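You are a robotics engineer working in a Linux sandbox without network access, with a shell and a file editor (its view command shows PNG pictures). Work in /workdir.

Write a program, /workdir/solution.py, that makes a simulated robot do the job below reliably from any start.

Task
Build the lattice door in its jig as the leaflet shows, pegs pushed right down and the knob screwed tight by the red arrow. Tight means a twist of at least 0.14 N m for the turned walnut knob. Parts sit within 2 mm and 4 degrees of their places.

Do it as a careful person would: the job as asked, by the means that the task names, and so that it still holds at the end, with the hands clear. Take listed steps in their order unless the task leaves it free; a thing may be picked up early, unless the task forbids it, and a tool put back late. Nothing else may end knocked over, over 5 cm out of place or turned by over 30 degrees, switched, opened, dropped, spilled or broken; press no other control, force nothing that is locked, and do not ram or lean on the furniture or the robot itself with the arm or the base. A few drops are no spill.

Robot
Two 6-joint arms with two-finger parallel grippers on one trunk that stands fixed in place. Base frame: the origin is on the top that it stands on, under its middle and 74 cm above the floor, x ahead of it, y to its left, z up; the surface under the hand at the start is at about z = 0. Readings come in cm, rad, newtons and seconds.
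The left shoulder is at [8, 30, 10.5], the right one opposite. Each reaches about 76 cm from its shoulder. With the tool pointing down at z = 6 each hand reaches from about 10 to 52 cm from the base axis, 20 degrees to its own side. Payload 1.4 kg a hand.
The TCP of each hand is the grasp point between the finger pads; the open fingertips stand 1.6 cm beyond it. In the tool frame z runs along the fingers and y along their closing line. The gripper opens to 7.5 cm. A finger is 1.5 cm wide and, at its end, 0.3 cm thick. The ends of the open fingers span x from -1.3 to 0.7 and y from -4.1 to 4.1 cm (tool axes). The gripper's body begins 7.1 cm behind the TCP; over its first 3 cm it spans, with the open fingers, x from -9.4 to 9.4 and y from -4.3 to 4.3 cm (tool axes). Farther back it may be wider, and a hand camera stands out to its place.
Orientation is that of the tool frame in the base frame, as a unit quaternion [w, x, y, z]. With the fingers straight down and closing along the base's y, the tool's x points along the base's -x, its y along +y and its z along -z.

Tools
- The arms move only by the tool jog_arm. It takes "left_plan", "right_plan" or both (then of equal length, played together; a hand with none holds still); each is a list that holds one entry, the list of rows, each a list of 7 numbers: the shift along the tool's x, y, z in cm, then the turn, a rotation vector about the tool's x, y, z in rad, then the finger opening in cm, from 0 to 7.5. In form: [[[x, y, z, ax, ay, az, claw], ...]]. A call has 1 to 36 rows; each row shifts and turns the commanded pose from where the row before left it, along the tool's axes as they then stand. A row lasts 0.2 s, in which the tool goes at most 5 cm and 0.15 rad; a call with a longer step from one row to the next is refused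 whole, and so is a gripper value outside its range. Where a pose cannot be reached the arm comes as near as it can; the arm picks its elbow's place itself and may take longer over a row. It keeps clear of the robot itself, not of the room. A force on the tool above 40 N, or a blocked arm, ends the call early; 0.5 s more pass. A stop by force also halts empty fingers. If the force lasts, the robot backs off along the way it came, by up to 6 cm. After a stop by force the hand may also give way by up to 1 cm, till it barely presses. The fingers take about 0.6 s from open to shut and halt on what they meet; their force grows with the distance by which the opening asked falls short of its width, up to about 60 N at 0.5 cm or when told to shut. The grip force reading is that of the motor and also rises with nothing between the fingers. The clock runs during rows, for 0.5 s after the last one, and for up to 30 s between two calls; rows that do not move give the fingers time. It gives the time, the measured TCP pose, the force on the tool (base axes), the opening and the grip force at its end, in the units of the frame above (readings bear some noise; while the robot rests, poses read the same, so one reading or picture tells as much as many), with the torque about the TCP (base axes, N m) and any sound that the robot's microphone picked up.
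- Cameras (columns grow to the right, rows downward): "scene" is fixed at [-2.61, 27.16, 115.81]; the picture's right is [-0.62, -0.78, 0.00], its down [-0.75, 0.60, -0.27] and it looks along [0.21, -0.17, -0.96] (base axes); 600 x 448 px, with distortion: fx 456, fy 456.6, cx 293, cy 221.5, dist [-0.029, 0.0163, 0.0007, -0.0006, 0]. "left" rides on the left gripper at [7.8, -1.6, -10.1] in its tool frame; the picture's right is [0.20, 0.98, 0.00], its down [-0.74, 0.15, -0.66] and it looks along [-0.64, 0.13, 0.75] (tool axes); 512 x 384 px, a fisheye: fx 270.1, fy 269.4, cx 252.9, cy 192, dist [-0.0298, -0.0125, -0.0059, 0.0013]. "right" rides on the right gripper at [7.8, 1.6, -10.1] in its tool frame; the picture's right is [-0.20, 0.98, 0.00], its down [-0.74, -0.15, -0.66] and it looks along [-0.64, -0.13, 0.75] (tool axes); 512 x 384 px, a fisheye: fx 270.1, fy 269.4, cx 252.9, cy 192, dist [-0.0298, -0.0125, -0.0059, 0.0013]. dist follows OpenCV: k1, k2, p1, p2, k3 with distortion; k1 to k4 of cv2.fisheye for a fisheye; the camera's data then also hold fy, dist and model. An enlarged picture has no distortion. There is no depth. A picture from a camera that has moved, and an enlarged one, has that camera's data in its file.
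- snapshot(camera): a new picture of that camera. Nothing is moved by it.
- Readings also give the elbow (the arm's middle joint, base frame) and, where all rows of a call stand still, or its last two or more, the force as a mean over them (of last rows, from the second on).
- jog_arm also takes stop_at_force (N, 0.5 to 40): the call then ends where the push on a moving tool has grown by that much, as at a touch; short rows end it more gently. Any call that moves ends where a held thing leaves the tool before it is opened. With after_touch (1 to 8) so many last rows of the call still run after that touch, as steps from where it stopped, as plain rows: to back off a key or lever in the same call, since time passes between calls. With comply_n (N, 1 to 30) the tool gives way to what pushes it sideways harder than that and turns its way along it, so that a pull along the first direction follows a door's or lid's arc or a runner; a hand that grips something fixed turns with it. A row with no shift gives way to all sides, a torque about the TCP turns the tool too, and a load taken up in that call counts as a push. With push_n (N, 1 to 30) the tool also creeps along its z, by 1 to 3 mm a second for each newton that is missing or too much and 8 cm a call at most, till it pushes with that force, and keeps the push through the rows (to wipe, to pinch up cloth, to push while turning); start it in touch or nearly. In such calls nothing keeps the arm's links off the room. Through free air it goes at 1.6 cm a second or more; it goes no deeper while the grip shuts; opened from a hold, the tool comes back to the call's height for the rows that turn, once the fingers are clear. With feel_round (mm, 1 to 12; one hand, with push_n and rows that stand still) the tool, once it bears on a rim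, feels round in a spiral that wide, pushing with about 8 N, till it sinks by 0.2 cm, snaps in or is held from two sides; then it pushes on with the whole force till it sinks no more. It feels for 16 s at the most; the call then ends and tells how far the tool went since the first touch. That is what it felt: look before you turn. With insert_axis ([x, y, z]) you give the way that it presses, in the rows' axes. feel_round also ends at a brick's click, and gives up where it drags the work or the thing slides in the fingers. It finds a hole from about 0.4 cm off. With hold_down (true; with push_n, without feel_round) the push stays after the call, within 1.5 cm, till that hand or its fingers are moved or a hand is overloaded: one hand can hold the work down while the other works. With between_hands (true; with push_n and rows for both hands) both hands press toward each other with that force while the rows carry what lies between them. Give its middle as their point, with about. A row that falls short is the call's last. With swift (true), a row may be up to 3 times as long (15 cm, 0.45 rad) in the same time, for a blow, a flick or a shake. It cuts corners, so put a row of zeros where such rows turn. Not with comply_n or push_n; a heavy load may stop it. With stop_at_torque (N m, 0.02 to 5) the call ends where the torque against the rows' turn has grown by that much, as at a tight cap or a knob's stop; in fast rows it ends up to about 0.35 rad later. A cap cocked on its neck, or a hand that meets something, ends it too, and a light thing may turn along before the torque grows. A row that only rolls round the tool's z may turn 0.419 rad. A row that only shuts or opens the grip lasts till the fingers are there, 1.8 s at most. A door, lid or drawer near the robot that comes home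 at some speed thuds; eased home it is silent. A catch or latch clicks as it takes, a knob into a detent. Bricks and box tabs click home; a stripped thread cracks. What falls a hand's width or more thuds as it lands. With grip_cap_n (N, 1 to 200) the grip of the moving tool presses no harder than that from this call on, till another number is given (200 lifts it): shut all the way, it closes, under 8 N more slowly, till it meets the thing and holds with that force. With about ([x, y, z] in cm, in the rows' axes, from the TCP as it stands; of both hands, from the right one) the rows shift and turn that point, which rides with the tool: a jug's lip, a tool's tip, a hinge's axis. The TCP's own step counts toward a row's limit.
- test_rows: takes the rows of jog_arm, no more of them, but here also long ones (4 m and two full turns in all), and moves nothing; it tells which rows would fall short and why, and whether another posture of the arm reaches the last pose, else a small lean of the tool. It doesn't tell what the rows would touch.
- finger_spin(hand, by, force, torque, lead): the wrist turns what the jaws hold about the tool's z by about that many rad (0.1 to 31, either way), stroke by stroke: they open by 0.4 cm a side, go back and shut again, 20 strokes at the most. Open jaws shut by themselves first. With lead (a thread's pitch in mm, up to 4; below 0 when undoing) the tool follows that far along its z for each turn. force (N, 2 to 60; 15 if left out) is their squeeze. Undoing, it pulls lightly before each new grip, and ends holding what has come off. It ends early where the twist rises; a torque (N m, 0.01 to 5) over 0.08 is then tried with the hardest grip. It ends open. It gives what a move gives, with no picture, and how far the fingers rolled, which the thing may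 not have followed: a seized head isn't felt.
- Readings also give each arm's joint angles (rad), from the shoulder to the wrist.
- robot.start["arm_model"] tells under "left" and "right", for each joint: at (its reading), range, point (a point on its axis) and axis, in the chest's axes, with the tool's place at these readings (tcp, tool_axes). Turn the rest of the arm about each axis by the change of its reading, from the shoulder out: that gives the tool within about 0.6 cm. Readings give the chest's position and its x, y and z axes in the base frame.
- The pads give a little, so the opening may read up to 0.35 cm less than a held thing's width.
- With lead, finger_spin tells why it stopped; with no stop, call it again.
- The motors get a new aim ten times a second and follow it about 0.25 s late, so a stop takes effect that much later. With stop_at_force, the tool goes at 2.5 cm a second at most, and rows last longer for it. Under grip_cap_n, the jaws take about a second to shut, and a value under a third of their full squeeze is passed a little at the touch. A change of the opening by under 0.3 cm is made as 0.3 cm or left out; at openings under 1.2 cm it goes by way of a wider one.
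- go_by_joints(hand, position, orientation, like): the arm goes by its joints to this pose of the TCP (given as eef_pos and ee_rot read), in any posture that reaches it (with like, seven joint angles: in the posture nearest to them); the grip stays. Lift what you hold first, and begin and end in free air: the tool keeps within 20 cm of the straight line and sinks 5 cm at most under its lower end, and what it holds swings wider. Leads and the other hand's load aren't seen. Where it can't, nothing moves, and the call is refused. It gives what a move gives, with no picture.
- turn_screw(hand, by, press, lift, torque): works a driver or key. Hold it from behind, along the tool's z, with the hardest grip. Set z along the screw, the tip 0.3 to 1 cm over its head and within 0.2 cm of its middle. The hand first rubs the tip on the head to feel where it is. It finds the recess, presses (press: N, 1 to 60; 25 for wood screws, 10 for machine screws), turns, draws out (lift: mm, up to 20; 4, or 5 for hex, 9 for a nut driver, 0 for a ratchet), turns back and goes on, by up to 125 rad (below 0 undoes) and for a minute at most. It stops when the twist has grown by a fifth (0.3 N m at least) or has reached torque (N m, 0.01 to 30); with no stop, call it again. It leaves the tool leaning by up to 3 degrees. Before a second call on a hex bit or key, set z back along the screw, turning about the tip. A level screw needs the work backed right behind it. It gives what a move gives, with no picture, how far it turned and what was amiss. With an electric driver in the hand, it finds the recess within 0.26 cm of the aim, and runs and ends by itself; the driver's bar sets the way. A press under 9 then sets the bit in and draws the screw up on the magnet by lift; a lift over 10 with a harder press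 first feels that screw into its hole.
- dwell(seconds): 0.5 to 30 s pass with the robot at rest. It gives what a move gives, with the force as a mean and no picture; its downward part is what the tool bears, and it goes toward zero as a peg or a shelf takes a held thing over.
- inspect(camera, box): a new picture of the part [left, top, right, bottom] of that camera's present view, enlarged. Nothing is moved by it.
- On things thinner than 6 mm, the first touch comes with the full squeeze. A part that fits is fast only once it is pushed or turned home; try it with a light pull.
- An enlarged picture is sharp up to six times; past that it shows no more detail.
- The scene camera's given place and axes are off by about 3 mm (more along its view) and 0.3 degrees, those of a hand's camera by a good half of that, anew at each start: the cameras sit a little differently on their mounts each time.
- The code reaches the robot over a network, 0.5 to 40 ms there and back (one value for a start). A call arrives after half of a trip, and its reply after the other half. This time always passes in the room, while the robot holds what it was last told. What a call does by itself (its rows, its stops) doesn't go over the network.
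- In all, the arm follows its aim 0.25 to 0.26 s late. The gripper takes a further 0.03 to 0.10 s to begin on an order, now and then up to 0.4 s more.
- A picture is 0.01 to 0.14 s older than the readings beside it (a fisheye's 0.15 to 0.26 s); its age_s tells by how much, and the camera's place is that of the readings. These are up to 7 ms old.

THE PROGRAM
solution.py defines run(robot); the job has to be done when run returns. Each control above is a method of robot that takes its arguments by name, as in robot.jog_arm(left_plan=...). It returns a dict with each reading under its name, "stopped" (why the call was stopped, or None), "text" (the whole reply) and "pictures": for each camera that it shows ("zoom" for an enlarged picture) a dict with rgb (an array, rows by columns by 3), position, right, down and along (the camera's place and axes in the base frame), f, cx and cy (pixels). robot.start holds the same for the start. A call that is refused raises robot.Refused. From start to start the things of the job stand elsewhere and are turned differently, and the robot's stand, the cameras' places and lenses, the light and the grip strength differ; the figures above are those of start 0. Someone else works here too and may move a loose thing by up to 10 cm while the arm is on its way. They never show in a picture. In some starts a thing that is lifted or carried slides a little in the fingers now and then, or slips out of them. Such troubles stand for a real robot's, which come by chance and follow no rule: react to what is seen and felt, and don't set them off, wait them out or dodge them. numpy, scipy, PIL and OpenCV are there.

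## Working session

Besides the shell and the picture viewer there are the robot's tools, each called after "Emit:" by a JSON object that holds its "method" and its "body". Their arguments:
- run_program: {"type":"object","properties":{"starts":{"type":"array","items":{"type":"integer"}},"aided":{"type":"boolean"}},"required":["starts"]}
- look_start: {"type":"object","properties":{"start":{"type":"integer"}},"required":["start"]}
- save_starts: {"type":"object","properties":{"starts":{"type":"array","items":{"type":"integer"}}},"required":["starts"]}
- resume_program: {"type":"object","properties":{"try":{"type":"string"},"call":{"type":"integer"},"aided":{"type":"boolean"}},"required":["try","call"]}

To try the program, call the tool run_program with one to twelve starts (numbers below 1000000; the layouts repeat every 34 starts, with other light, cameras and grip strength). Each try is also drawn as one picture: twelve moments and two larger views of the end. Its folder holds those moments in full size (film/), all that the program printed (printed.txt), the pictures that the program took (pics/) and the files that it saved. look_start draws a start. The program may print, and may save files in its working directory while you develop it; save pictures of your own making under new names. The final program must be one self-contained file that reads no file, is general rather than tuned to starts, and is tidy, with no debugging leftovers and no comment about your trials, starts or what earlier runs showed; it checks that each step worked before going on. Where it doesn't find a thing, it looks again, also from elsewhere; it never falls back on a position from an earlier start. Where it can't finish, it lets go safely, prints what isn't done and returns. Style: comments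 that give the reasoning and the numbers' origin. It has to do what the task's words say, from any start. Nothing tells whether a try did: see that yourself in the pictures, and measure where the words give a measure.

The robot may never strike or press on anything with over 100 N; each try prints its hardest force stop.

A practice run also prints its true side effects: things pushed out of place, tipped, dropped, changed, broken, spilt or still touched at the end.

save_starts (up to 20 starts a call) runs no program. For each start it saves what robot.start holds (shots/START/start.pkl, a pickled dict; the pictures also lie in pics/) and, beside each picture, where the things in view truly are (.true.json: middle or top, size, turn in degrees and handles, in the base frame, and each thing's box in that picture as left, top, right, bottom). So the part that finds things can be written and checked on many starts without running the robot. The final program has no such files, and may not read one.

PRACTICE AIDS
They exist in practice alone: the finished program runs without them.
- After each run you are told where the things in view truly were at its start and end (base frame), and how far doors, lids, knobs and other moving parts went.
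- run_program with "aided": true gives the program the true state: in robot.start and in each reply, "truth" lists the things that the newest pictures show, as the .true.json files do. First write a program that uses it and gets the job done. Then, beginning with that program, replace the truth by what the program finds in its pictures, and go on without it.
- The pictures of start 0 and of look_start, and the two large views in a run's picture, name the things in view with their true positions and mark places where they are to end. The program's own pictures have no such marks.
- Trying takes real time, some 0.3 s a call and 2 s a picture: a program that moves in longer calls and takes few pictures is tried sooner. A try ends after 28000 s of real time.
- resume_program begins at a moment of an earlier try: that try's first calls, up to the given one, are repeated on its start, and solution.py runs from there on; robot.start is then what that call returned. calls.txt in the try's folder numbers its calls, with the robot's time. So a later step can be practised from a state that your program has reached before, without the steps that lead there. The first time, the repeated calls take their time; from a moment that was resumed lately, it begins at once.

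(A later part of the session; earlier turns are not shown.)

```bash
cd /workdir; cat parts/40_bench.py parts/60_handling.py parts/70_plan.py
```

```text
# --------------------------------------------------------------------------------------------- the bench

# The bench's top about the jig, which is screwed to its middle. Walls stand behind its far and left edges.
BENCH_X, BENCH_Y = (-37, 39), (-59, 59)


class Thing:
    """A part that has been seen."""

    def __init__(self, kind, where):
        self.kind, self.pose, self.failures = kind, where, 0

    @property
    def place(self):
        return self.pose[:3, 3]

    def boxes(self):
        stud = [(self.pose @ pose(1.2 * Z), (0.3, 0.3, 0.4))] if self.kind is STUDDED else []
        return [(self.pose, self.kind.half)] + stud


def block_boxes(shape, where):
    return [(where @ pose((b.corners.max(axis=0) + b.corners.min(axis=0)) / 2), np.ptp(b.corners, axis=0) / 2)
            for b in shape.blocks]


def distance_between(spheres, others):
    return (cdist(spheres[:, :3], others[:, :3]) - spheres[:, 3:] - others[:, 3]).min()


class Room:
    """Boxes, each a (pose, half sizes), and spheres that an arm has to keep off."""

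    def __init__(self, boxes, spheres=np.zeros((0, 4))):
        self.back = np.array([inv(where)[:3] for where, _ in boxes], np.float32)
        self.halves, self.spheres = np.array([half for _, half in boxes], np.float32)[..., None], spheres

    def clearance(self, spheres):
        local = np.abs(self.back[..., :3] @ spheres[:, :3].T.astype(np.float32) + self.back[..., 3:]) - self.halves
        distance = np.sqrt(np.sum(np.maximum(local, 0) ** 2, axis=1)) + np.minimum(local.max(axis=1), 0)
        least = (distance - spheres[:, 3]).min()
        if len(self.spheres):
            least = min(least, distance_between(self.spheres, spheres))
        return float(least)

    def heights(self, points):
        """The height of the boxes' tops over these points, each box taken as if it were level."""
        heights = np.zeros(len(points))
        for back, half in zip(self.back, self.halves[..., 0]):
            middle, up = -back[:, :3].T @ back[:, 3], np.abs(back[:, 2])
            near = np.flatnonzero(np.abs(points[:, :2] - middle[:2]).max(axis=1) < np.linalg.norm(half))
            local = (points[near, :2] - middle[:2]) @ back[:, :2].T
            near = near[np.all((np.abs(local) <= half) | (up > 0.7), axis=1)]
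            heights[near] = np.maximum(heights[near], middle[2] + up @ half)
        return heights


def framing(arm, tool, points):
    """What it costs to have these points low in the picture, where the fingers are, or beyond its rim."""
    local = apply(inv(tool @ arm.mount), points)
    flat = local[:, :2] / local[:, 2:]
    return 0.6 * flat[:, 1].mean() + 3 * np.maximum(np.abs(flat - (0, -0.8)) - (0.85, 0.6), 0).max()


class Bench:
    """What is known to stand where, and the ways of the arms among it."""

    def __init__(self, robot):
        self.arms = [Arm(robot, "right"), Arm(robot, "left")]
        self.jig = self.tray = self.leaflet = None
        self.loose, self.placed = [], {}
        self.hints, self.surveys = [], 0  # places that need another look, and how often all was looked over

    def other(self, arm):
        return self.arms[arm is self.arms[0]]

    def fixtures(self, combs=True):
        """The boxes of all that a loose part may rest on."""
        boxes = [(pose(-5 * Z), (300, 300, 5))]
        if self.jig is not None:
            boxes += block_boxes(JIG, self.jig)
        if self.tray is not None:
            boxes += block_boxes(TRAY, self.tray)[:None if combs else 2]
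        return boxes + [b for thing in self.placed.values() for b in thing.boxes()]

    def bodies(self, margin):
        """What is fixed or built in, as it blocks a view."""
        shapes = [(JIG, self.jig)] + [(thing.kind.shape, thing.pose) for thing in self.placed.values()]
        return [(shape, where, margin) for shape, where in shapes + [(TRAY, self.tray)] if where is not None]

    def room(self, arm, without=None, parked=False):
        """All that this arm has to keep off, but for one thing; the other arm as it stands, or once parked."""
        boxes = self.fixtures() + [b for thing in self.loose if thing is not without for b in thing.boxes()]
        feet = [a.foot * [1, 1, 0] for a in self.arms]
        for foot in feet:
            boxes += [(pose(foot), (5, 5, 16)), (pose(foot), (4, 10.5, 0.7))]
        boxes.append((pose(np.mean(feet, axis=0) - [8, 1, 0]), (6.5, 6.5, 60)))  # the pole between the arms
        if self.jig is None:
            boxes += [(pose(100 * X), (50, 300, 35)), (pose(89 * Y), (300, 50, 300))]  # keep near the middle
        else:
            boxes += [(self.jig @ pose((BENCH_X[1] + 52) * X), (50, 300, 300)),
                      (self.jig @ pose((BENCH_Y[1] + 51.5) * Y), (300, 50, 300))]
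            # Till the leaflet is found, it may be anywhere behind the jig.
            boxes.append(self.leaflet or (self.jig @ pose((37, 5, 0)), (20, 40, 35)))
        other = self.other(arm)
        return Room(boxes, other.spheres(self.home(other) if parked else other.q) + [0, 0, 0, 0.5])

    def route(self, arm, end, room):
        """Postures from here to the end between which the way is free: straight, lifted, or drawn in."""
        start = inverse(arm.base, arm.aim)
        needed = min(1.2, *(room.clearance(arm.spheres(q)) - 0.3 for q in (start, end)))

        def free(a, b):
            count = math.ceil(np.abs(b - a) @ [45, 45, 35, 20, 20, 12] / 2.5) + 1
            return all(room.clearance(arm.spheres(q)) > needed for q in np.linspace(a, b, count))

        def lifted(q, by):
            return q - by * np.eye(6)[1]

        def folded(q):
            return np.array([q[0], *FOLDED[1:5], q[5]])

        ways = [[]] + [[lifted((start + end) / 2, by)] for by in (0.1, 0.25)]
        ways += [[lifted(start, by), lifted(end, by)] for by in (0.12, 0.3)]
        ways += [[folded(start)], [folded(end)], [folded(start), folded(end)]]
        ways += [[lifted(start, 0.2), folded(start), folded(end), lifted(end, 0.2)]]
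        for way in ways:
            postures = [start, *way, end]
            if all(map(free, postures, postures[1:])):
                return postures
        raise Trouble(f"no free way for the {arm.name} arm")

    def travel(self, arm, goal):
        """Take the tool through free air to a true pose, with the other arm out of the way."""
        self.park(self.other(arm))
        arm.swing(self.route(arm, inverse(arm.base, arm.aim_for(goal)), self.room(arm)))

    def home(self, arm):
        """Folded, and turned outward if the jig lies on this arm's side, where there is room for that."""
        outward = self.jig is not None and arm.side * self.jig[1, 3] > 0
        return FOLDED + outward * arm.side * 0.8 * np.eye(6)[0]

    def park(self, arm):
        if np.abs(arm.q - self.home(arm)).max() > 0.1:
            arm.swing(self.route(arm, self.home(arm), self.room(arm)))

    def vantages(self, arm, points, distance, side=Z):
        """Poses of the tool, with their postures, in which the camera has some points about that far off.
        Views from near the given side that have all points clear of the hand and the arm come first."""
        found, points = [], np.reshape(points, (-1, 3))
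        for yaw, lean, cant, row in itertools.product(np.arange(12) * math.pi / 6, np.arange(-0.4, 0.81, 0.2),
                                                      (-0.5, -0.25, 0, 0.25, 0.5), (-0.65, -0.35)):
            sight = arm.mount[:3, :3] @ unit(np.array([0, row, 1]))
            axes = rot(yaw * Z) @ DOWN @ rot(-lean * Y) @ rot(cant * X)
            tool = pose(points.mean(axis=0) - axes @ (arm.mount[:3, 3] + distance * sight), axes)
            q = arm.reach(tool, 0.1) if tool[2, 3] > 7 else None
            if q is not None:
                cost = 2 * math.acos(min(1.0, -side @ axes @ sight)) + 0.12 * np.abs(q - arm.q).sum() + framing(arm, tool, points)
                if np.linalg.norm(points - arm.foot, axis=1).min() < 25:
                    cost += 4 * shaded(apply(tool, arm.mount[:3, 3]), points, arm.trunk(q)).mean()
                found.append((cost, tool, q))
        return [entry[1:] for entry in sorted(found, key=lambda entry: entry[0])]

    def go_to_one(self, arm, choices, shun=None):
        """Go to the first of these vantages that is free: with the other arm parked, or else clear of the spheres
        through which it is going to move."""
        if shun is None:
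            self.park(self.other(arm))
        room = self.room(arm)
        for tool, q in choices:
            spheres = arm.spheres(q)
            if room.clearance(spheres) > 2 and (shun is None or distance_between(spheres, shun) > 2.5):
                try:
                    postures = self.route(arm, inverse(arm.base, arm.aim_for(tool)), room)
                except Trouble:
                    continue
                arm.swing(postures)
                return True
        return False

    def view(self, arm, points=None):
        """A picture in which the arms count as blocking."""
        view, other = arm.look(points), self.other(arm)
        balls = other.spheres(other.q, loaded=False)
        view.balls = np.vstack([balls[balls[:, 3] > 1.5] + [0, 0, 0, 0.5], other.trunk(other.q), arm.trunk(arm.q)])
        view.blockers += other.bodies()
        keep_view(arm, view)  #DBG
        return view


# ------------------------------------------------------------------------------- taking and putting down

HOVER = 4.0  # height over a grip from which a hand takes its last look and comes down
SPARES = (2.0, 1.0)  # by how much the fingers open wider than a part: amply, or else narrowly


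def stance(arm, room, kind, where, grip, spare):
    """The tool's pose in which this arm has that grip on a part at this pose, with room to open; or None."""
    tools, options = where @ kind.twins @ grip.tool, []
    for tool in tools[tools[:, 2, 2] < -0.58]:
        q = arm.reach(tool, 0.12)
        if q is not None and arm.reach(shifted(tool, HOVER * Z), 0.1) is not None:
            options.append((0.2 * abs(q[5]) - min(slack(q), 0.5), tool, q))
    for _, tool, q in sorted(options, key=lambda option: option[0]):
        if all(room.clearance(arm.spheres(q, grip.width + share * spare, False)) > -0.05 for share in (1.3, 0.6, 0)):
            return tool
    return None


def close_ups(bench, arm, kind, where):
    """A view of the part as far as it lies ahead of the fingers, and for a long part a nearer one too."""
    points = carried(inv(arm.tool) @ where, kind.spheres)[:, :3]
    views = []
    for far in (30, 5)[:1 + (kind.half[0] > 5)]:
        ahead = points[(points[:, 0] > min(-2.5, points[:, 0].max() - 3)) & (points[:, 0] < max(far, points[:, 0].min() + 4))]
        views.append(bench.view(arm, np.vstack([apply(arm.tool, ahead + 2 * way) for way in (X, Y, -X, -Y)])))
    return views


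def sight(bench, arm, thing, doubt):
    """Fit a loose part anew. It still rests on the same ground, so it tells the hand's height too."""
    views = close_ups(bench, arm, thing.kind, thing.pose)
    before = arm.tool  #DBG
    fit = arm.locate(views, [(thing.kind.shape, thing.pose)], bench.bodies(-0.25), looseness(arm, thing, doubt))
    dump("sight", views[0], fit)  #DBG
    if fit is None:
        raise Trouble(f"the {thing.kind.name} is not where it was")
    log("  sight %.2f %d" % (fit.score, fit.support), deg(untwist(inv(thing.pose) @ fit.motion @ thing.pose)), "arm", (arm.tool - before)[:3, 3])  #DBG
    thing.pose = fit.motion @ thing.pose


def squared(kind, hold):
    """A hold as the shut pads leave it: the part midway between them, and square to them."""
    axes = hold[:3, :3]
    if kind.round:
        now, then = axes[:, 2], unit(axes[:, 2] * [1, 0, 1])
    else:
        now = axes[:, np.abs(axes[1]).argmax()]
        then = np.sign(now[1]) * Y
    square = pose(1.1 * Z, rot(np.cross(now, then))) @ pose(-1.1 * Z) @ hold
    return shifted(square, -square[1, 3] * Y)


def measure_hold(bench, arm, views=None, doubt=1.0):
    """Fit the held part. It may have slid or tipped between the pads, but hardly in any other way."""
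    kind, tool = arm.load, arm.tool
    views = views or close_ups(bench, arm, kind, tool @ arm.hold)
    fit = match(views, [(kind.shape, tool @ arm.hold)], tool @ pose(1.1 * Z),
                np.multiply([0.12, 0.04, 0.1, 0.012, 0.03, 0.012], doubt), bench.bodies(-0.03))
    for view in views: dump("hold", view, fit)  #DBG
    hold = inv(tool) @ fit.motion @ tool @ arm.hold
    log("  hold %.2f %d" % (fit.score, fit.support), deg(untwist(pose(-1.1 * Z) @ hold @ inv(arm.hold) @ pose(1.1 * Z))), "sd", fit.covariance is not None and deg(np.sqrt(np.diag(fit.covariance))))  #DBG
    if not fit.sound:
        return False
    arm.hold = hold
    return True


def close_on(bench, arm, thing, grip, grasp, up=Z):
    """From the hover, come down on a part till the tool has the pose grasp in the part's frame, and shut."""
    sight(bench, arm, thing, 0.4)
    arm.steer(shifted(thing.pose @ grasp, 1.7 * up))
    sight(bench, arm, thing, 0.1)
    for height in (0.6, 0):
        arm.steer(shifted(thing.pose @ grasp, height * up))
    if gap(arm.tool, thing.pose @ grasp)[0] > 0.5:
        raise Trouble(f"the fingers met something beside the {thing.kind.name}")
    arm.settle(thing.pose @ grasp, 0.08, 3)
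    log("  grasp miss", deg(untwist(inv(thing.pose @ grasp) @ arm.tool)), "sag", (arm.aim - arm.read)[:3, 3], arm.reply[arm.name + "_wrist_force"])  #DBG
    hold = squared(thing.kind, inv(arm.tool) @ thing.pose)
    arm.play(opening=0, rest=2)
    log("  width", arm.width, grip.width, arm.reply[arm.name + "_finger_force"])  #DBG
    # The pads give, so the opening reads a little under the part's width.
    if not max(0.15, grip.width - 0.4) < arm.width < grip.width + 0.1:
        arm.play(opening=grip.width + SPARES[-1], rest=2)
        raise Trouble(f"the fingers did not get the {thing.kind.name} squarely")
    arm.load, arm.hold = thing.kind, hold


def take(bench, arm, thing, grip, spare):
    """Pick a loose part up, and learn how it sits in the fingers. If that fails, its place needs a look."""
    tool = stance(arm, bench.room(arm, thing, parked=True), thing.kind, thing.pose, grip, spare)
    arm.opening = grip.width + spare
    bench.travel(arm, shifted(tool, HOVER * Z))
    bench.loose.remove(thing)
    bench.hints.append(thing.place)
    close_on(bench, arm, thing, grip, inv(thing.pose) @ tool)
    arm.rise(HOVER + 0.5)
    if not (measure_hold(bench, arm) or measure_hold(bench, arm, doubt=3) or thing.kind is PEG):
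        raise Trouble(f"the {thing.kind.name} is not to be seen in the fingers")
    bench.hints.pop()


def let_go(arm, spare=1.0, up=Z):
    """Open the fingers and draw them out. Returns the part as it was left."""
    thing = Thing(arm.load, arm.tool @ arm.hold)
    arm.load = arm.hold = None
    arm.play(opening=arm.width + spare + 0.1, rest=2)
    arm.rise(HOVER + 0.5, up)
    return thing


# ------------------------------------------------------------------------------------------------ planning

# One carry: an arm takes the part with a grip, opening by a spare, and leaves it at a target (None: its slot).
Carry = collections.namedtuple("Carry", "cost arm grip spare target")


def slot_pose(bench, slot):
    """Where a part has to go so as to meet the earlier parts as they lie: a least-squares shift and turn."""
    rows, values = list(np.diag([0.05, 0.05, 0.5])), [0, 0, 0]
    for guide, x, y, axes in slot.guides:
        point = np.array([x, y, BOARD + 1.2])
        moved = apply(inv(bench.jig) @ bench.placed[guide].pose @ inv(guide.pose), point) - point
        lever = np.cross(Z, point - slot.pose[:3, 3])
        for k in map("xy".index, axes):
            rows.append([k == 0, k == 1, lever[k]])
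            values.append(moved[k])
    x, y, turn = np.linalg.lstsq(np.array(rows, float), values, rcond=None)[0]
    return bench.jig @ pose(slot.pose[:3, 3] + (x, y, 0), rot(turn * Z) @ slot.pose[:3, :3])


def ways_to_take(bench, thing):
    """All the grips that either arm can have on a loose part, the best first."""
    found = []
    for arm in bench.arms:
        room = bench.room(arm, thing, parked=True)
        for grip in thing.kind.grips:
            spare = next((s for s in SPARES if stance(arm, room, thing.kind, thing.pose, grip, s) is not None), None)
            if spare:
                found.append(Carry(grip.cost + (spare != SPARES[0]), arm, grip, spare, None))
    return sorted(found, key=lambda carry: carry.cost)


def ways_to_fit(bench, slot):
    """All the grips with which either arm can put a part in its slot, the best first."""
    found, where = [], slot_pose(bench, slot)
    for arm in bench.arms:
        room = bench.room(arm, parked=True)
        across = 0.06 * max(0, 3 - arm.side * where[1, 3])  # on the other hand's side, that hand cannot look on
        found += [Carry(grip.cost + across, arm, grip, SPARES[-1], None) for grip in slot.kind.grips
                  if stance(arm, room, slot.kind, where, grip, SPARES[-1]) is not None]
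    return sorted(found, key=lambda carry: carry.cost)


def free_places(bench, thing, arms):
    """Upright poses on the bare mat with 2.5 cm free all round, those nearest to both arms first."""
    kind, room = thing.kind, bench.room(arms[0], thing, parked=True)
    room.halves[0] = 0  # the mat itself is no obstacle
    spots = bench_map(bench, 3).points * [1, 1, 0]
    away = np.max([np.abs(np.linalg.norm(spots - arm.foot * [1, 1, 0], axis=1) - 33) for arm in arms], axis=0)
    for spot in spots[np.argsort(away + 0.02 * np.linalg.norm(spots - thing.place, axis=1))[:np.sum(away < 17)]]:
        for yaw in np.arange(1 if kind.round else 16 // min(len(kind.twins), 2)) * math.pi / 8:
            where = pose(spot + kind.half[2] * Z, rot(yaw * Z))
            spheres = carried(where, kind.spheres) + [0, 0, 0, 2.5]
            on_bench = np.all(np.abs(apply(inv(bench.jig), spheres[:, :3])[:, :2]) < np.array([27, BENCH_Y[1] - 6]))
            if on_bench and room.clearance(spheres) > 0:
                yield where


def by_way_of_mat(bench, thing, takes, fits):
    """A carry to a free place from which the part can be taken with one of the best grips for its slot."""
    kind, rooms = thing.kind, {arm: bench.room(arm, thing, parked=True) for arm in bench.arms}
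    options = []
    for first, second in itertools.product(bench.arms, repeat=2):
        firsts, seconds = [c for c in takes if c.arm is first], [c for c in fits if c.arm is second][:3]
        firsts = [c for c in firsts if (kind.twins @ c.grip.tool)[:, 2, 2].min() < -0.58][:5]
        for where in itertools.islice(free_places(bench, thing, (first, second)), 150 if firsts and seconds else 0):
            one, other = (next((c for c in carries if stance(c.arm, rooms[c.arm], kind, where, c.grip, SPARES[0]) is not None),
                               None) for carries in (firsts, seconds))
            if one and other:
                options.append(one._replace(cost=1.5 + 0.3 * one.cost + other.cost, target=where))
                break
    return options


def plan(bench, thing, slot):
    """The next carry that brings a part on its way to its slot, or None."""
    takes, fits = ways_to_take(bench, thing), ways_to_fit(bench, slot)
    fitting = {(carry.arm, id(carry.grip)) for carry in fits}
    options = [carry for carry in takes if (carry.arm, id(carry.grip)) in fitting][:1]
    if fits and (not options or options[0].cost > fits[0].cost + 1.5):
        options += by_way_of_mat(bench, thing, takes, fits)
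    return min(options, key=lambda carry: carry.cost, default=None)
```

```bash
cd /workdir; cat parts/80_fitting.py parts/90_job.py
```

```text
# ------------------------------------------------------------------------------------------------- fitting

# The play of the joints is less than the arms' stick and slip, so each part is led in by touch, as by hand. It
# comes down with one end raised (lift), leaning (roll) and set back (along, across), till its lowest corner is
# below the height at which it has to fit between others (entry) by sink. It slides till that corner meets the
# walls, is laid level and righted along them, and then goes down. The frame has walls on one side only.
Lead = collections.namedtuple("Lead", "entry sink lift roll along across sides")
STILE_LEAD = Lead(0.54, 0.54, 0.9, 0, 0.3, 0.1, (-1,))
BAR_LEAD = Lead(1.2, 0.17, 0.5, 0.35, 0.25, 0.22, (1, -1))
LEADS = {STUDDED: STILE_LEAD, PLAIN: STILE_LEAD, RAIL: Lead(0.8, 0.8, 1.15, 0, 0.3, 0.2, (1,)),
         PEG: Lead(1.6, 0.15, 0, 0.3, 0, 0.3, (1, -1)), LONG: BAR_LEAD, SHORT: BAR_LEAD,
         BRACE: Lead(1.2, 0.4, 0.7, 0, 0.35, 0, (1,)), KNOB: Lead(0.8, 0.1, 0, 0.2, 0, 0.25, (1, -1))}


def door(bench):
    return [(JIG, bench.jig)] + [(thing.kind.shape, thing.pose) for thing in bench.placed.values()]


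def carry_over(bench, arm, grip, where):
    """Carry the held part to above this pose, which it then has in place of any twin."""
    kind = arm.load
    tool = stance(arm, bench.room(arm, parked=True), kind, where, grip, SPARES[-1])
    arm.hold = min(arm.hold @ kind.twins, key=lambda hold: gap(tool @ hold, where)[1])
    bench.travel(arm, shifted(where, HOVER * Z) @ inv(arm.hold))


def set_down(bench, arm, grip, where):
    carry_over(bench, arm, grip, where)
    for height in (1.5, 0.4, -0.2):
        arm.steer(shifted(where, height * Z) @ inv(arm.hold))
    log("  set down", deg(untwist(inv(where) @ arm.tool @ arm.hold)))  #DBG
    thing = let_go(arm, SPARES[0])
    thing.pose = pose((*thing.place[:2], where[2, 3]), level(thing.pose)[:3, :3])
    bench.loose.append(thing)
    return thing


def refit(bench, views, slots, doubt=0.05):
    """Fit parts of the door anew, within its plane."""
    for slot in slots:
        thing = bench.placed[slot]
        others = [(JIG, bench.jig, -0.03)] + [(t.kind.shape, t.pose, -0.01) for t in bench.placed.values() if t is not thing]
        fit = match(views, [(thing.kind.shape, thing.pose)], thing.pose,
                    [doubt, doubt, 1e-3, 1e-4, 1e-4, 1e-4 if thing.kind.round else doubt / thing.kind.half[0]], others)
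        if fit.score > 0.12:
            thing.pose = fit.motion @ thing.pose
        if slot is list(bench.placed)[-1] or fit.score < 0.3 or gap(fit.motion, np.eye(4))[1] > 0.003: log("  refit %s %.2f %d" % (thing.kind.name, fit.score, fit.support), 10 * deg(untwist(inv(bench.jig @ slot.pose) @ thing.pose))[[0, 1, 5]] * [1, 1, 0.1], fit.covariance is not None and 10 * np.sqrt(np.diag(fit.covariance))[:2])  #DBG


def review(bench, arm):
    """Look down on the door and learn how its parts lie. Returns the views."""
    corners = apply(bench.jig, [(a * 11, b * 13.5, BOARD) for a, b in CORNERS])
    if not any(bench.go_to_one(arm, bench.vantages(arm, corners, distance)) for distance in (25, 30, 35)):
        raise Trouble("there is no view of the door")
    views = [bench.view(arm, np.vstack([corner, blend(pose(corner), bench.jig, 1.08)[:3, 3] + BOARD * Z,
                                        (corner + corners) / 2])) for corner in corners]
    fit = arm.locate(views, [(JIG, bench.jig)], bench.bodies(0.1)[1:])
    log("  review", fit and "%.2f %d" % (fit.score, fit.support))  #DBG
    refit(bench, views, bench.placed)
    for view in views: dump("review", view, Fit(0, traces=[Trace(view, door(bench), np.eye(4), ())]))  #DBG
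    return views


def watch(bench, arm, where, leaning):
    """A hand's camera hardly sees how high the ends of a part in its own fingers are. So the other hand goes
    to look on from the side, clear of the part's way: from here, by a leaning pose, to its place."""
    other, kind = bench.other(arm), arm.load
    here, lean, home = (arm.spheres(arm.q if q is None else q)
                        for q in (None, arm.reach(leaning @ inv(arm.hold), -1), arm.reach(where @ inv(arm.hold), -1)))
    points = apply(where, np.outer((-1, -0.7, 0, 0.7, 1), kind.half * X) + Z)
    abeam, choices = (arm.tool if kind.round else where)[:3, 1], []  # the fingers' closing line
    for distance in (22, 28, 35, 42):
        for tool, q in bench.vantages(other, points, distance + 0.4 * kind.half[0]):
            eye = apply(tool, other.mount[:3, 3])
            sight = unit(eye - points[2])
            hidden = shaded(eye, points, np.vstack([home[home[:, 3] > 1.5], other.trunk(q)])).mean()
            if abs(sight @ abeam) > 0.3 and sight[2] > 0.45 and hidden < 0.5:
                cost = distance / 25 - 3 * min(abs(sight @ abeam), 0.65) - sight[2] + 3 * hidden + framing(other, tool, points)
                choices.append((cost, tool, q))
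    choices.sort(key=lambda choice: choice[0])
    return bench.go_to_one(other, [choice[1:] for choice in choices], np.vstack([here, lean, home]))


def side_view(bench, arm, kind, where):
    """The watching hand's view of a part over the door, with that hand's place put right by the door."""
    points = carried(where, kind.spheres)[:, :3]
    view = bench.view(arm, np.vstack([points + 3.5 * way for way in (X, Y, -X, -Y)]))
    before = arm.tool  #DBG
    fit = arm.locate([view, bench.view(arm, apply(bench.jig, JIG.rows[:, :3]))], door(bench), [(kind.shape, where, 0.15)])
    log("  side", fit and "%.2f %d" % (fit.score, fit.support), (arm.tool - before)[:3, 3], "eye", unit(view.camera[:3, 3] - where[:3, 3]) @ where[:3, :3])  #DBG
    dump("side", view, fit)  #DBG
    return [view] if fit else []


def align(bench, arm, watched):
    """Over the door, learn where the hand truly is and how the part sits in it."""
    kind = arm.load
    views = close_ups(bench, arm, kind, arm.tool @ arm.hold)
    held, before = [(kind.shape, arm.tool @ arm.hold, 0.1)], arm.tool
    fit = arm.locate(views + [bench.view(arm)], door(bench), held)
    log("  align", fit and "%.2f %d" % (fit.score, fit.support), (arm.tool - before)[:3, 3], fit and deg(np.sqrt(np.diag(fit.covariance))))  #DBG
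    dump("align", views[0], fit)  #DBG
    beside = side_view(bench, bench.other(arm), kind, arm.tool @ arm.hold) if watched else []
    if beside:
        measure_hold(bench, arm, beside, [2, 0.3, 2, 0.3, 1.5, 0.3])
    return fit is not None and measure_hold(bench, arm, views + beside, [0.5, 1, 0.3, 1, 0.1, 1])


def offset(arm, where):
    """The held part's twist from this pose."""
    return untwist(inv(where) @ arm.tool @ arm.hold)


class Guide:
    """Moves a held part about its place. Its state tells how the leading corner is shifted (along, across, height)
    and the part turned about it (lift, roll, swerve), and how hard it pushes (forth, aside, down) and where
    (spot: 1 at the leading end, -1 at the other). Forth and aside are toward the walls."""

    def __init__(self, arm, where, end, side):
        self.arm, self.where, self.signs, kind = arm, where, np.array([end, side, 1]), arm.load
        self.corner = kind.half * [0 if kind.round else end, side * (kind is not BRACE), -1]
        self.length = 2 * kind.half[0]
        self.state = dict.fromkeys("along across height lift roll swerve forth aside down spot".split(), 0.0)

    def tool(self, along, across, height, lift, roll, swerve, **_):
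        end, side, _ = self.signs
        axes = rot(-end * side * swerve / self.length * Z) @ rot(end * lift / self.length * Y) @ rot(-side * roll * X)
        return self.where @ pose(self.corner + self.signs * (along, across, height), axes) @ pose(-self.corner) @ inv(self.arm.hold)

    def push(self, forth, aside, down, spot, **_):
        return apply(self.arm.hold, self.corner * [spot, 1, 1]), self.where[:3, :3] @ (self.signs * (forth, aside, -down))

    def steer(self, **changes):
        self.state.update(changes)
        self.arm.steer(self.tool(**self.state))

    def go(self, *legs):
        """Each leg is a number of rows and the changes that are made evenly over them."""
        states = []
        for rows, changes in legs:
            states += [{key: value + k / rows * (changes.get(key, value) - value) for key, value in self.state.items()}
                       for k in range(1, rows + 1)]
            self.state = states[-1]
        self.arm.glide([self.tool(**state) for state in states], [self.push(**state) for state in states])
        self.tell()  #DBG

    def tell(self, tag=""):  #DBG
        now = inv(self.where) @ self.arm.tool @ self.arm.hold  #DBG
        log("   %-5s" % tag, np.round(10 * (apply(now, self.corner) - self.corner) * self.signs, 1), "far", np.round(10 * (apply(now, self.corner * [-1, 1, 1]) - self.corner * [-1, 1, 1]) * self.signs, 1)[1:], "roll %.1f" % np.degrees(rotvec(now[:3, :3])[0]))  #DBG

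    def height(self):
        """How far the higher end is from home."""
        ends = np.outer((1, -1), self.corner * X)
        return (apply(inv(self.where) @ self.arm.tool @ self.arm.hold, ends) - ends)[:, 2].max()


def lead_in(bench, guide, lead, watched):
    """One try at bringing a part home. Wood slides on wood at about half the force that presses it."""
    arm, kind = guide.arm, guide.arm.load
    guide.steer(height=lead.entry + 1.5)
    align(bench, arm, watched)
    guide.steer(along=-lead.along, across=-lead.across, lift=lead.lift, roll=lead.roll, spot=1, height=lead.entry + 1.2,
                swerve=-0.25 * lead.across * bool(lead.lift))
    guide.steer(height=lead.entry + 0.7)
    align(bench, arm, False)
    guide.steer(height=lead.entry + 0.3)
    guide.tell("above")  #DBG
    guide.go((3, dict(height=lead.entry - lead.sink)), (2, dict(down=1.2 * (kind is not BRACE))))
    if lead.lift:
        # On its slope, a leaning corner runs to the wall by itself; the far end must not follow it over the rim.
        beside = dict(across=-0.04, swerve=-lead.across) if lead.roll else {}
        guide.go((6, dict(along=0, forth=2.8 if lead.roll else 2, **beside)))
        guide.go((5, dict(lift=0, spot=0, down=2, forth=1.5)))
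    if lead.across:
        guide.go((5, dict(across=0, swerve=0, aside=1.5, forth=0.7 * guide.state["forth"])))
    else:
        guide.go((1, dict(spot=-1, down=1.5)), (3, dict(swerve=0.15)), (6, dict(swerve=-0.15)), (3, dict(swerve=0, spot=0)))
    if lead.roll:
        guide.go((8, dict(roll=0, down=2.5, forth=0.5 * guide.state["forth"], aside=1)))
    guide.go((2, dict(forth=0, aside=0, down=3)), (3, dict(height=min(guide.state["height"], max(guide.height() - 0.3, 0)))))
    for k in range(8):
        if guide.height() < 0.45:
            align(bench, arm, watched)
            guide.tell("seen")  #DBG
        height = guide.height()
        if height < 0.15 or height > lead.entry - 0.25 and k:
            break
        size = 2 + 0.5 * k
        guide.go((1, dict(height=max(height - 0.2, 0))), *[(3, dict(forth=size * a, aside=size * b)) for a, b in ((-1, 0), (0, -1), (1, 0), (0, 1), (0, 0))])
    return guide.height() < (0.15 if watched else 0.3)


def insert(bench, arm, slot, grip):
    kind, where, lead = slot.kind, slot_pose(bench, slot), LEADS[slot.kind]
    carry_over(bench, arm, grip, where)
    if kind.round:
        arm.hold = arm.hold @ turned(heading(arm.hold[1, :3]) * Z - math.pi / 2 * Z)
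        where = where @ turned(heading((inv(where) @ arm.tool @ arm.hold)[:3, 0]) * Z)
    leaning = {side: where @ pose((lead.entry + 1) * Z) @ turned(-side * lead.roll * X) for side in lead.sides}
    side = max(leaning, key=lambda s: slack(arm.reach(leaning[s] @ inv(arm.hold), -1)))
    watched = watch(bench, arm, where, leaning[side])
    log("  watched", watched)  #DBG
    done = 0
    for attempt in range(6):
        guide = Guide(arm, where, (1, -1)[attempt % 2], side)
        log("  attempt", attempt, guide.signs, deg(arm.lag))  #DBG
        if lead_in(bench, guide, lead, watched):
            done += 1
            if done >= PECKS.get(kind, 1):
                break
        guide.go((2, dict(forth=0, aside=0, down=0)), (5, dict(height=lead.entry + 1.5)))
    else:
        raise Trouble("no fit")
    guide.go((2, dict(height=0, down=5)), (2, dict(down=0.5)))
    if kind is KNOB:
        for _ in range(4):
            reply = arm.took(arm.robot.finger_spin(hand=arm.name, by=31, force=15, torque=0.2, lead=1))
            log(reply["text"])
    thing = let_go(arm)
    thing.pose = where
    bench.placed[slot] = thing
    review(bench, arm)


# ------------------------------------------------------------------------------------------------- the job

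def lacking(bench):
    """How many parts of each kind are still to be found (below 0: too many were made out)."""
    open_slots = [slot.kind for step in STEPS for slot in step if slot not in bench.placed]
    return {kind: open_slots.count(kind) - sum(thing.kind is kind for thing in bench.loose) for kind in KINDS}


def advance(bench, slots):
    """Make the best carry toward one of these slots."""
    slot = slots[0]
    options = [(plan(bench, thing, slot), thing) for thing in bench.loose if thing.kind is slot.kind]
    bench.had = len(options)  #DBG
    options = [option for option in options if option[0]]
    if not options:
        bench.loose = [thing for thing in bench.loose if thing.kind is not slot.kind]
        if lacking(bench)[slot.kind] > 0 and bench.surveys < 2 and not SKIP(bench, slot): survey(bench)
        raise Trouble(f"no {slot.kind.name} was to be had")
    carry, thing = min(options, key=lambda option: option[0].cost)
    log(slot.kind.name, carry.arm.name, "cost %.1f" % carry.cost, thing.place, None if carry.target is None else carry.target[:3, 3])  #DBG
    take(bench, carry.arm, thing, carry.grip, carry.spare)
    if carry.target is None:
        insert(bench, carry.arm, slot, carry.grip)
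    else:
        set_down(bench, carry.arm, carry.grip, carry.target)


def put_aside(bench, arm):
    """Put the held part down on the mat, so that it can be taken anew."""
    thing, room = Thing(arm.load, arm.tool @ arm.hold), bench.room(arm, parked=True)
    grip = Grip(0, inv(arm.hold), arm.width)
    for where in itertools.islice(free_places(bench, thing, [arm]), 400):
        if stance(arm, room, thing.kind, where, grip, SPARES[0]) is not None:
            return set_down(bench, arm, grip, where)
    raise RuntimeError  #DBG


def recover(bench):
    for arm in bench.arms:
        if arm.load and arm.width < 0.15:
            bench.hints.append(arm.tool[:3, 3])
            arm.load = arm.hold = None
        if arm.tool[2, 3] < 8:
            arm.rise(8.5 - arm.tool[2, 3])
        if arm.load:
            put_aside(bench, arm)
    while bench.hints:
        look_round(bench, bench.hints.pop())
```

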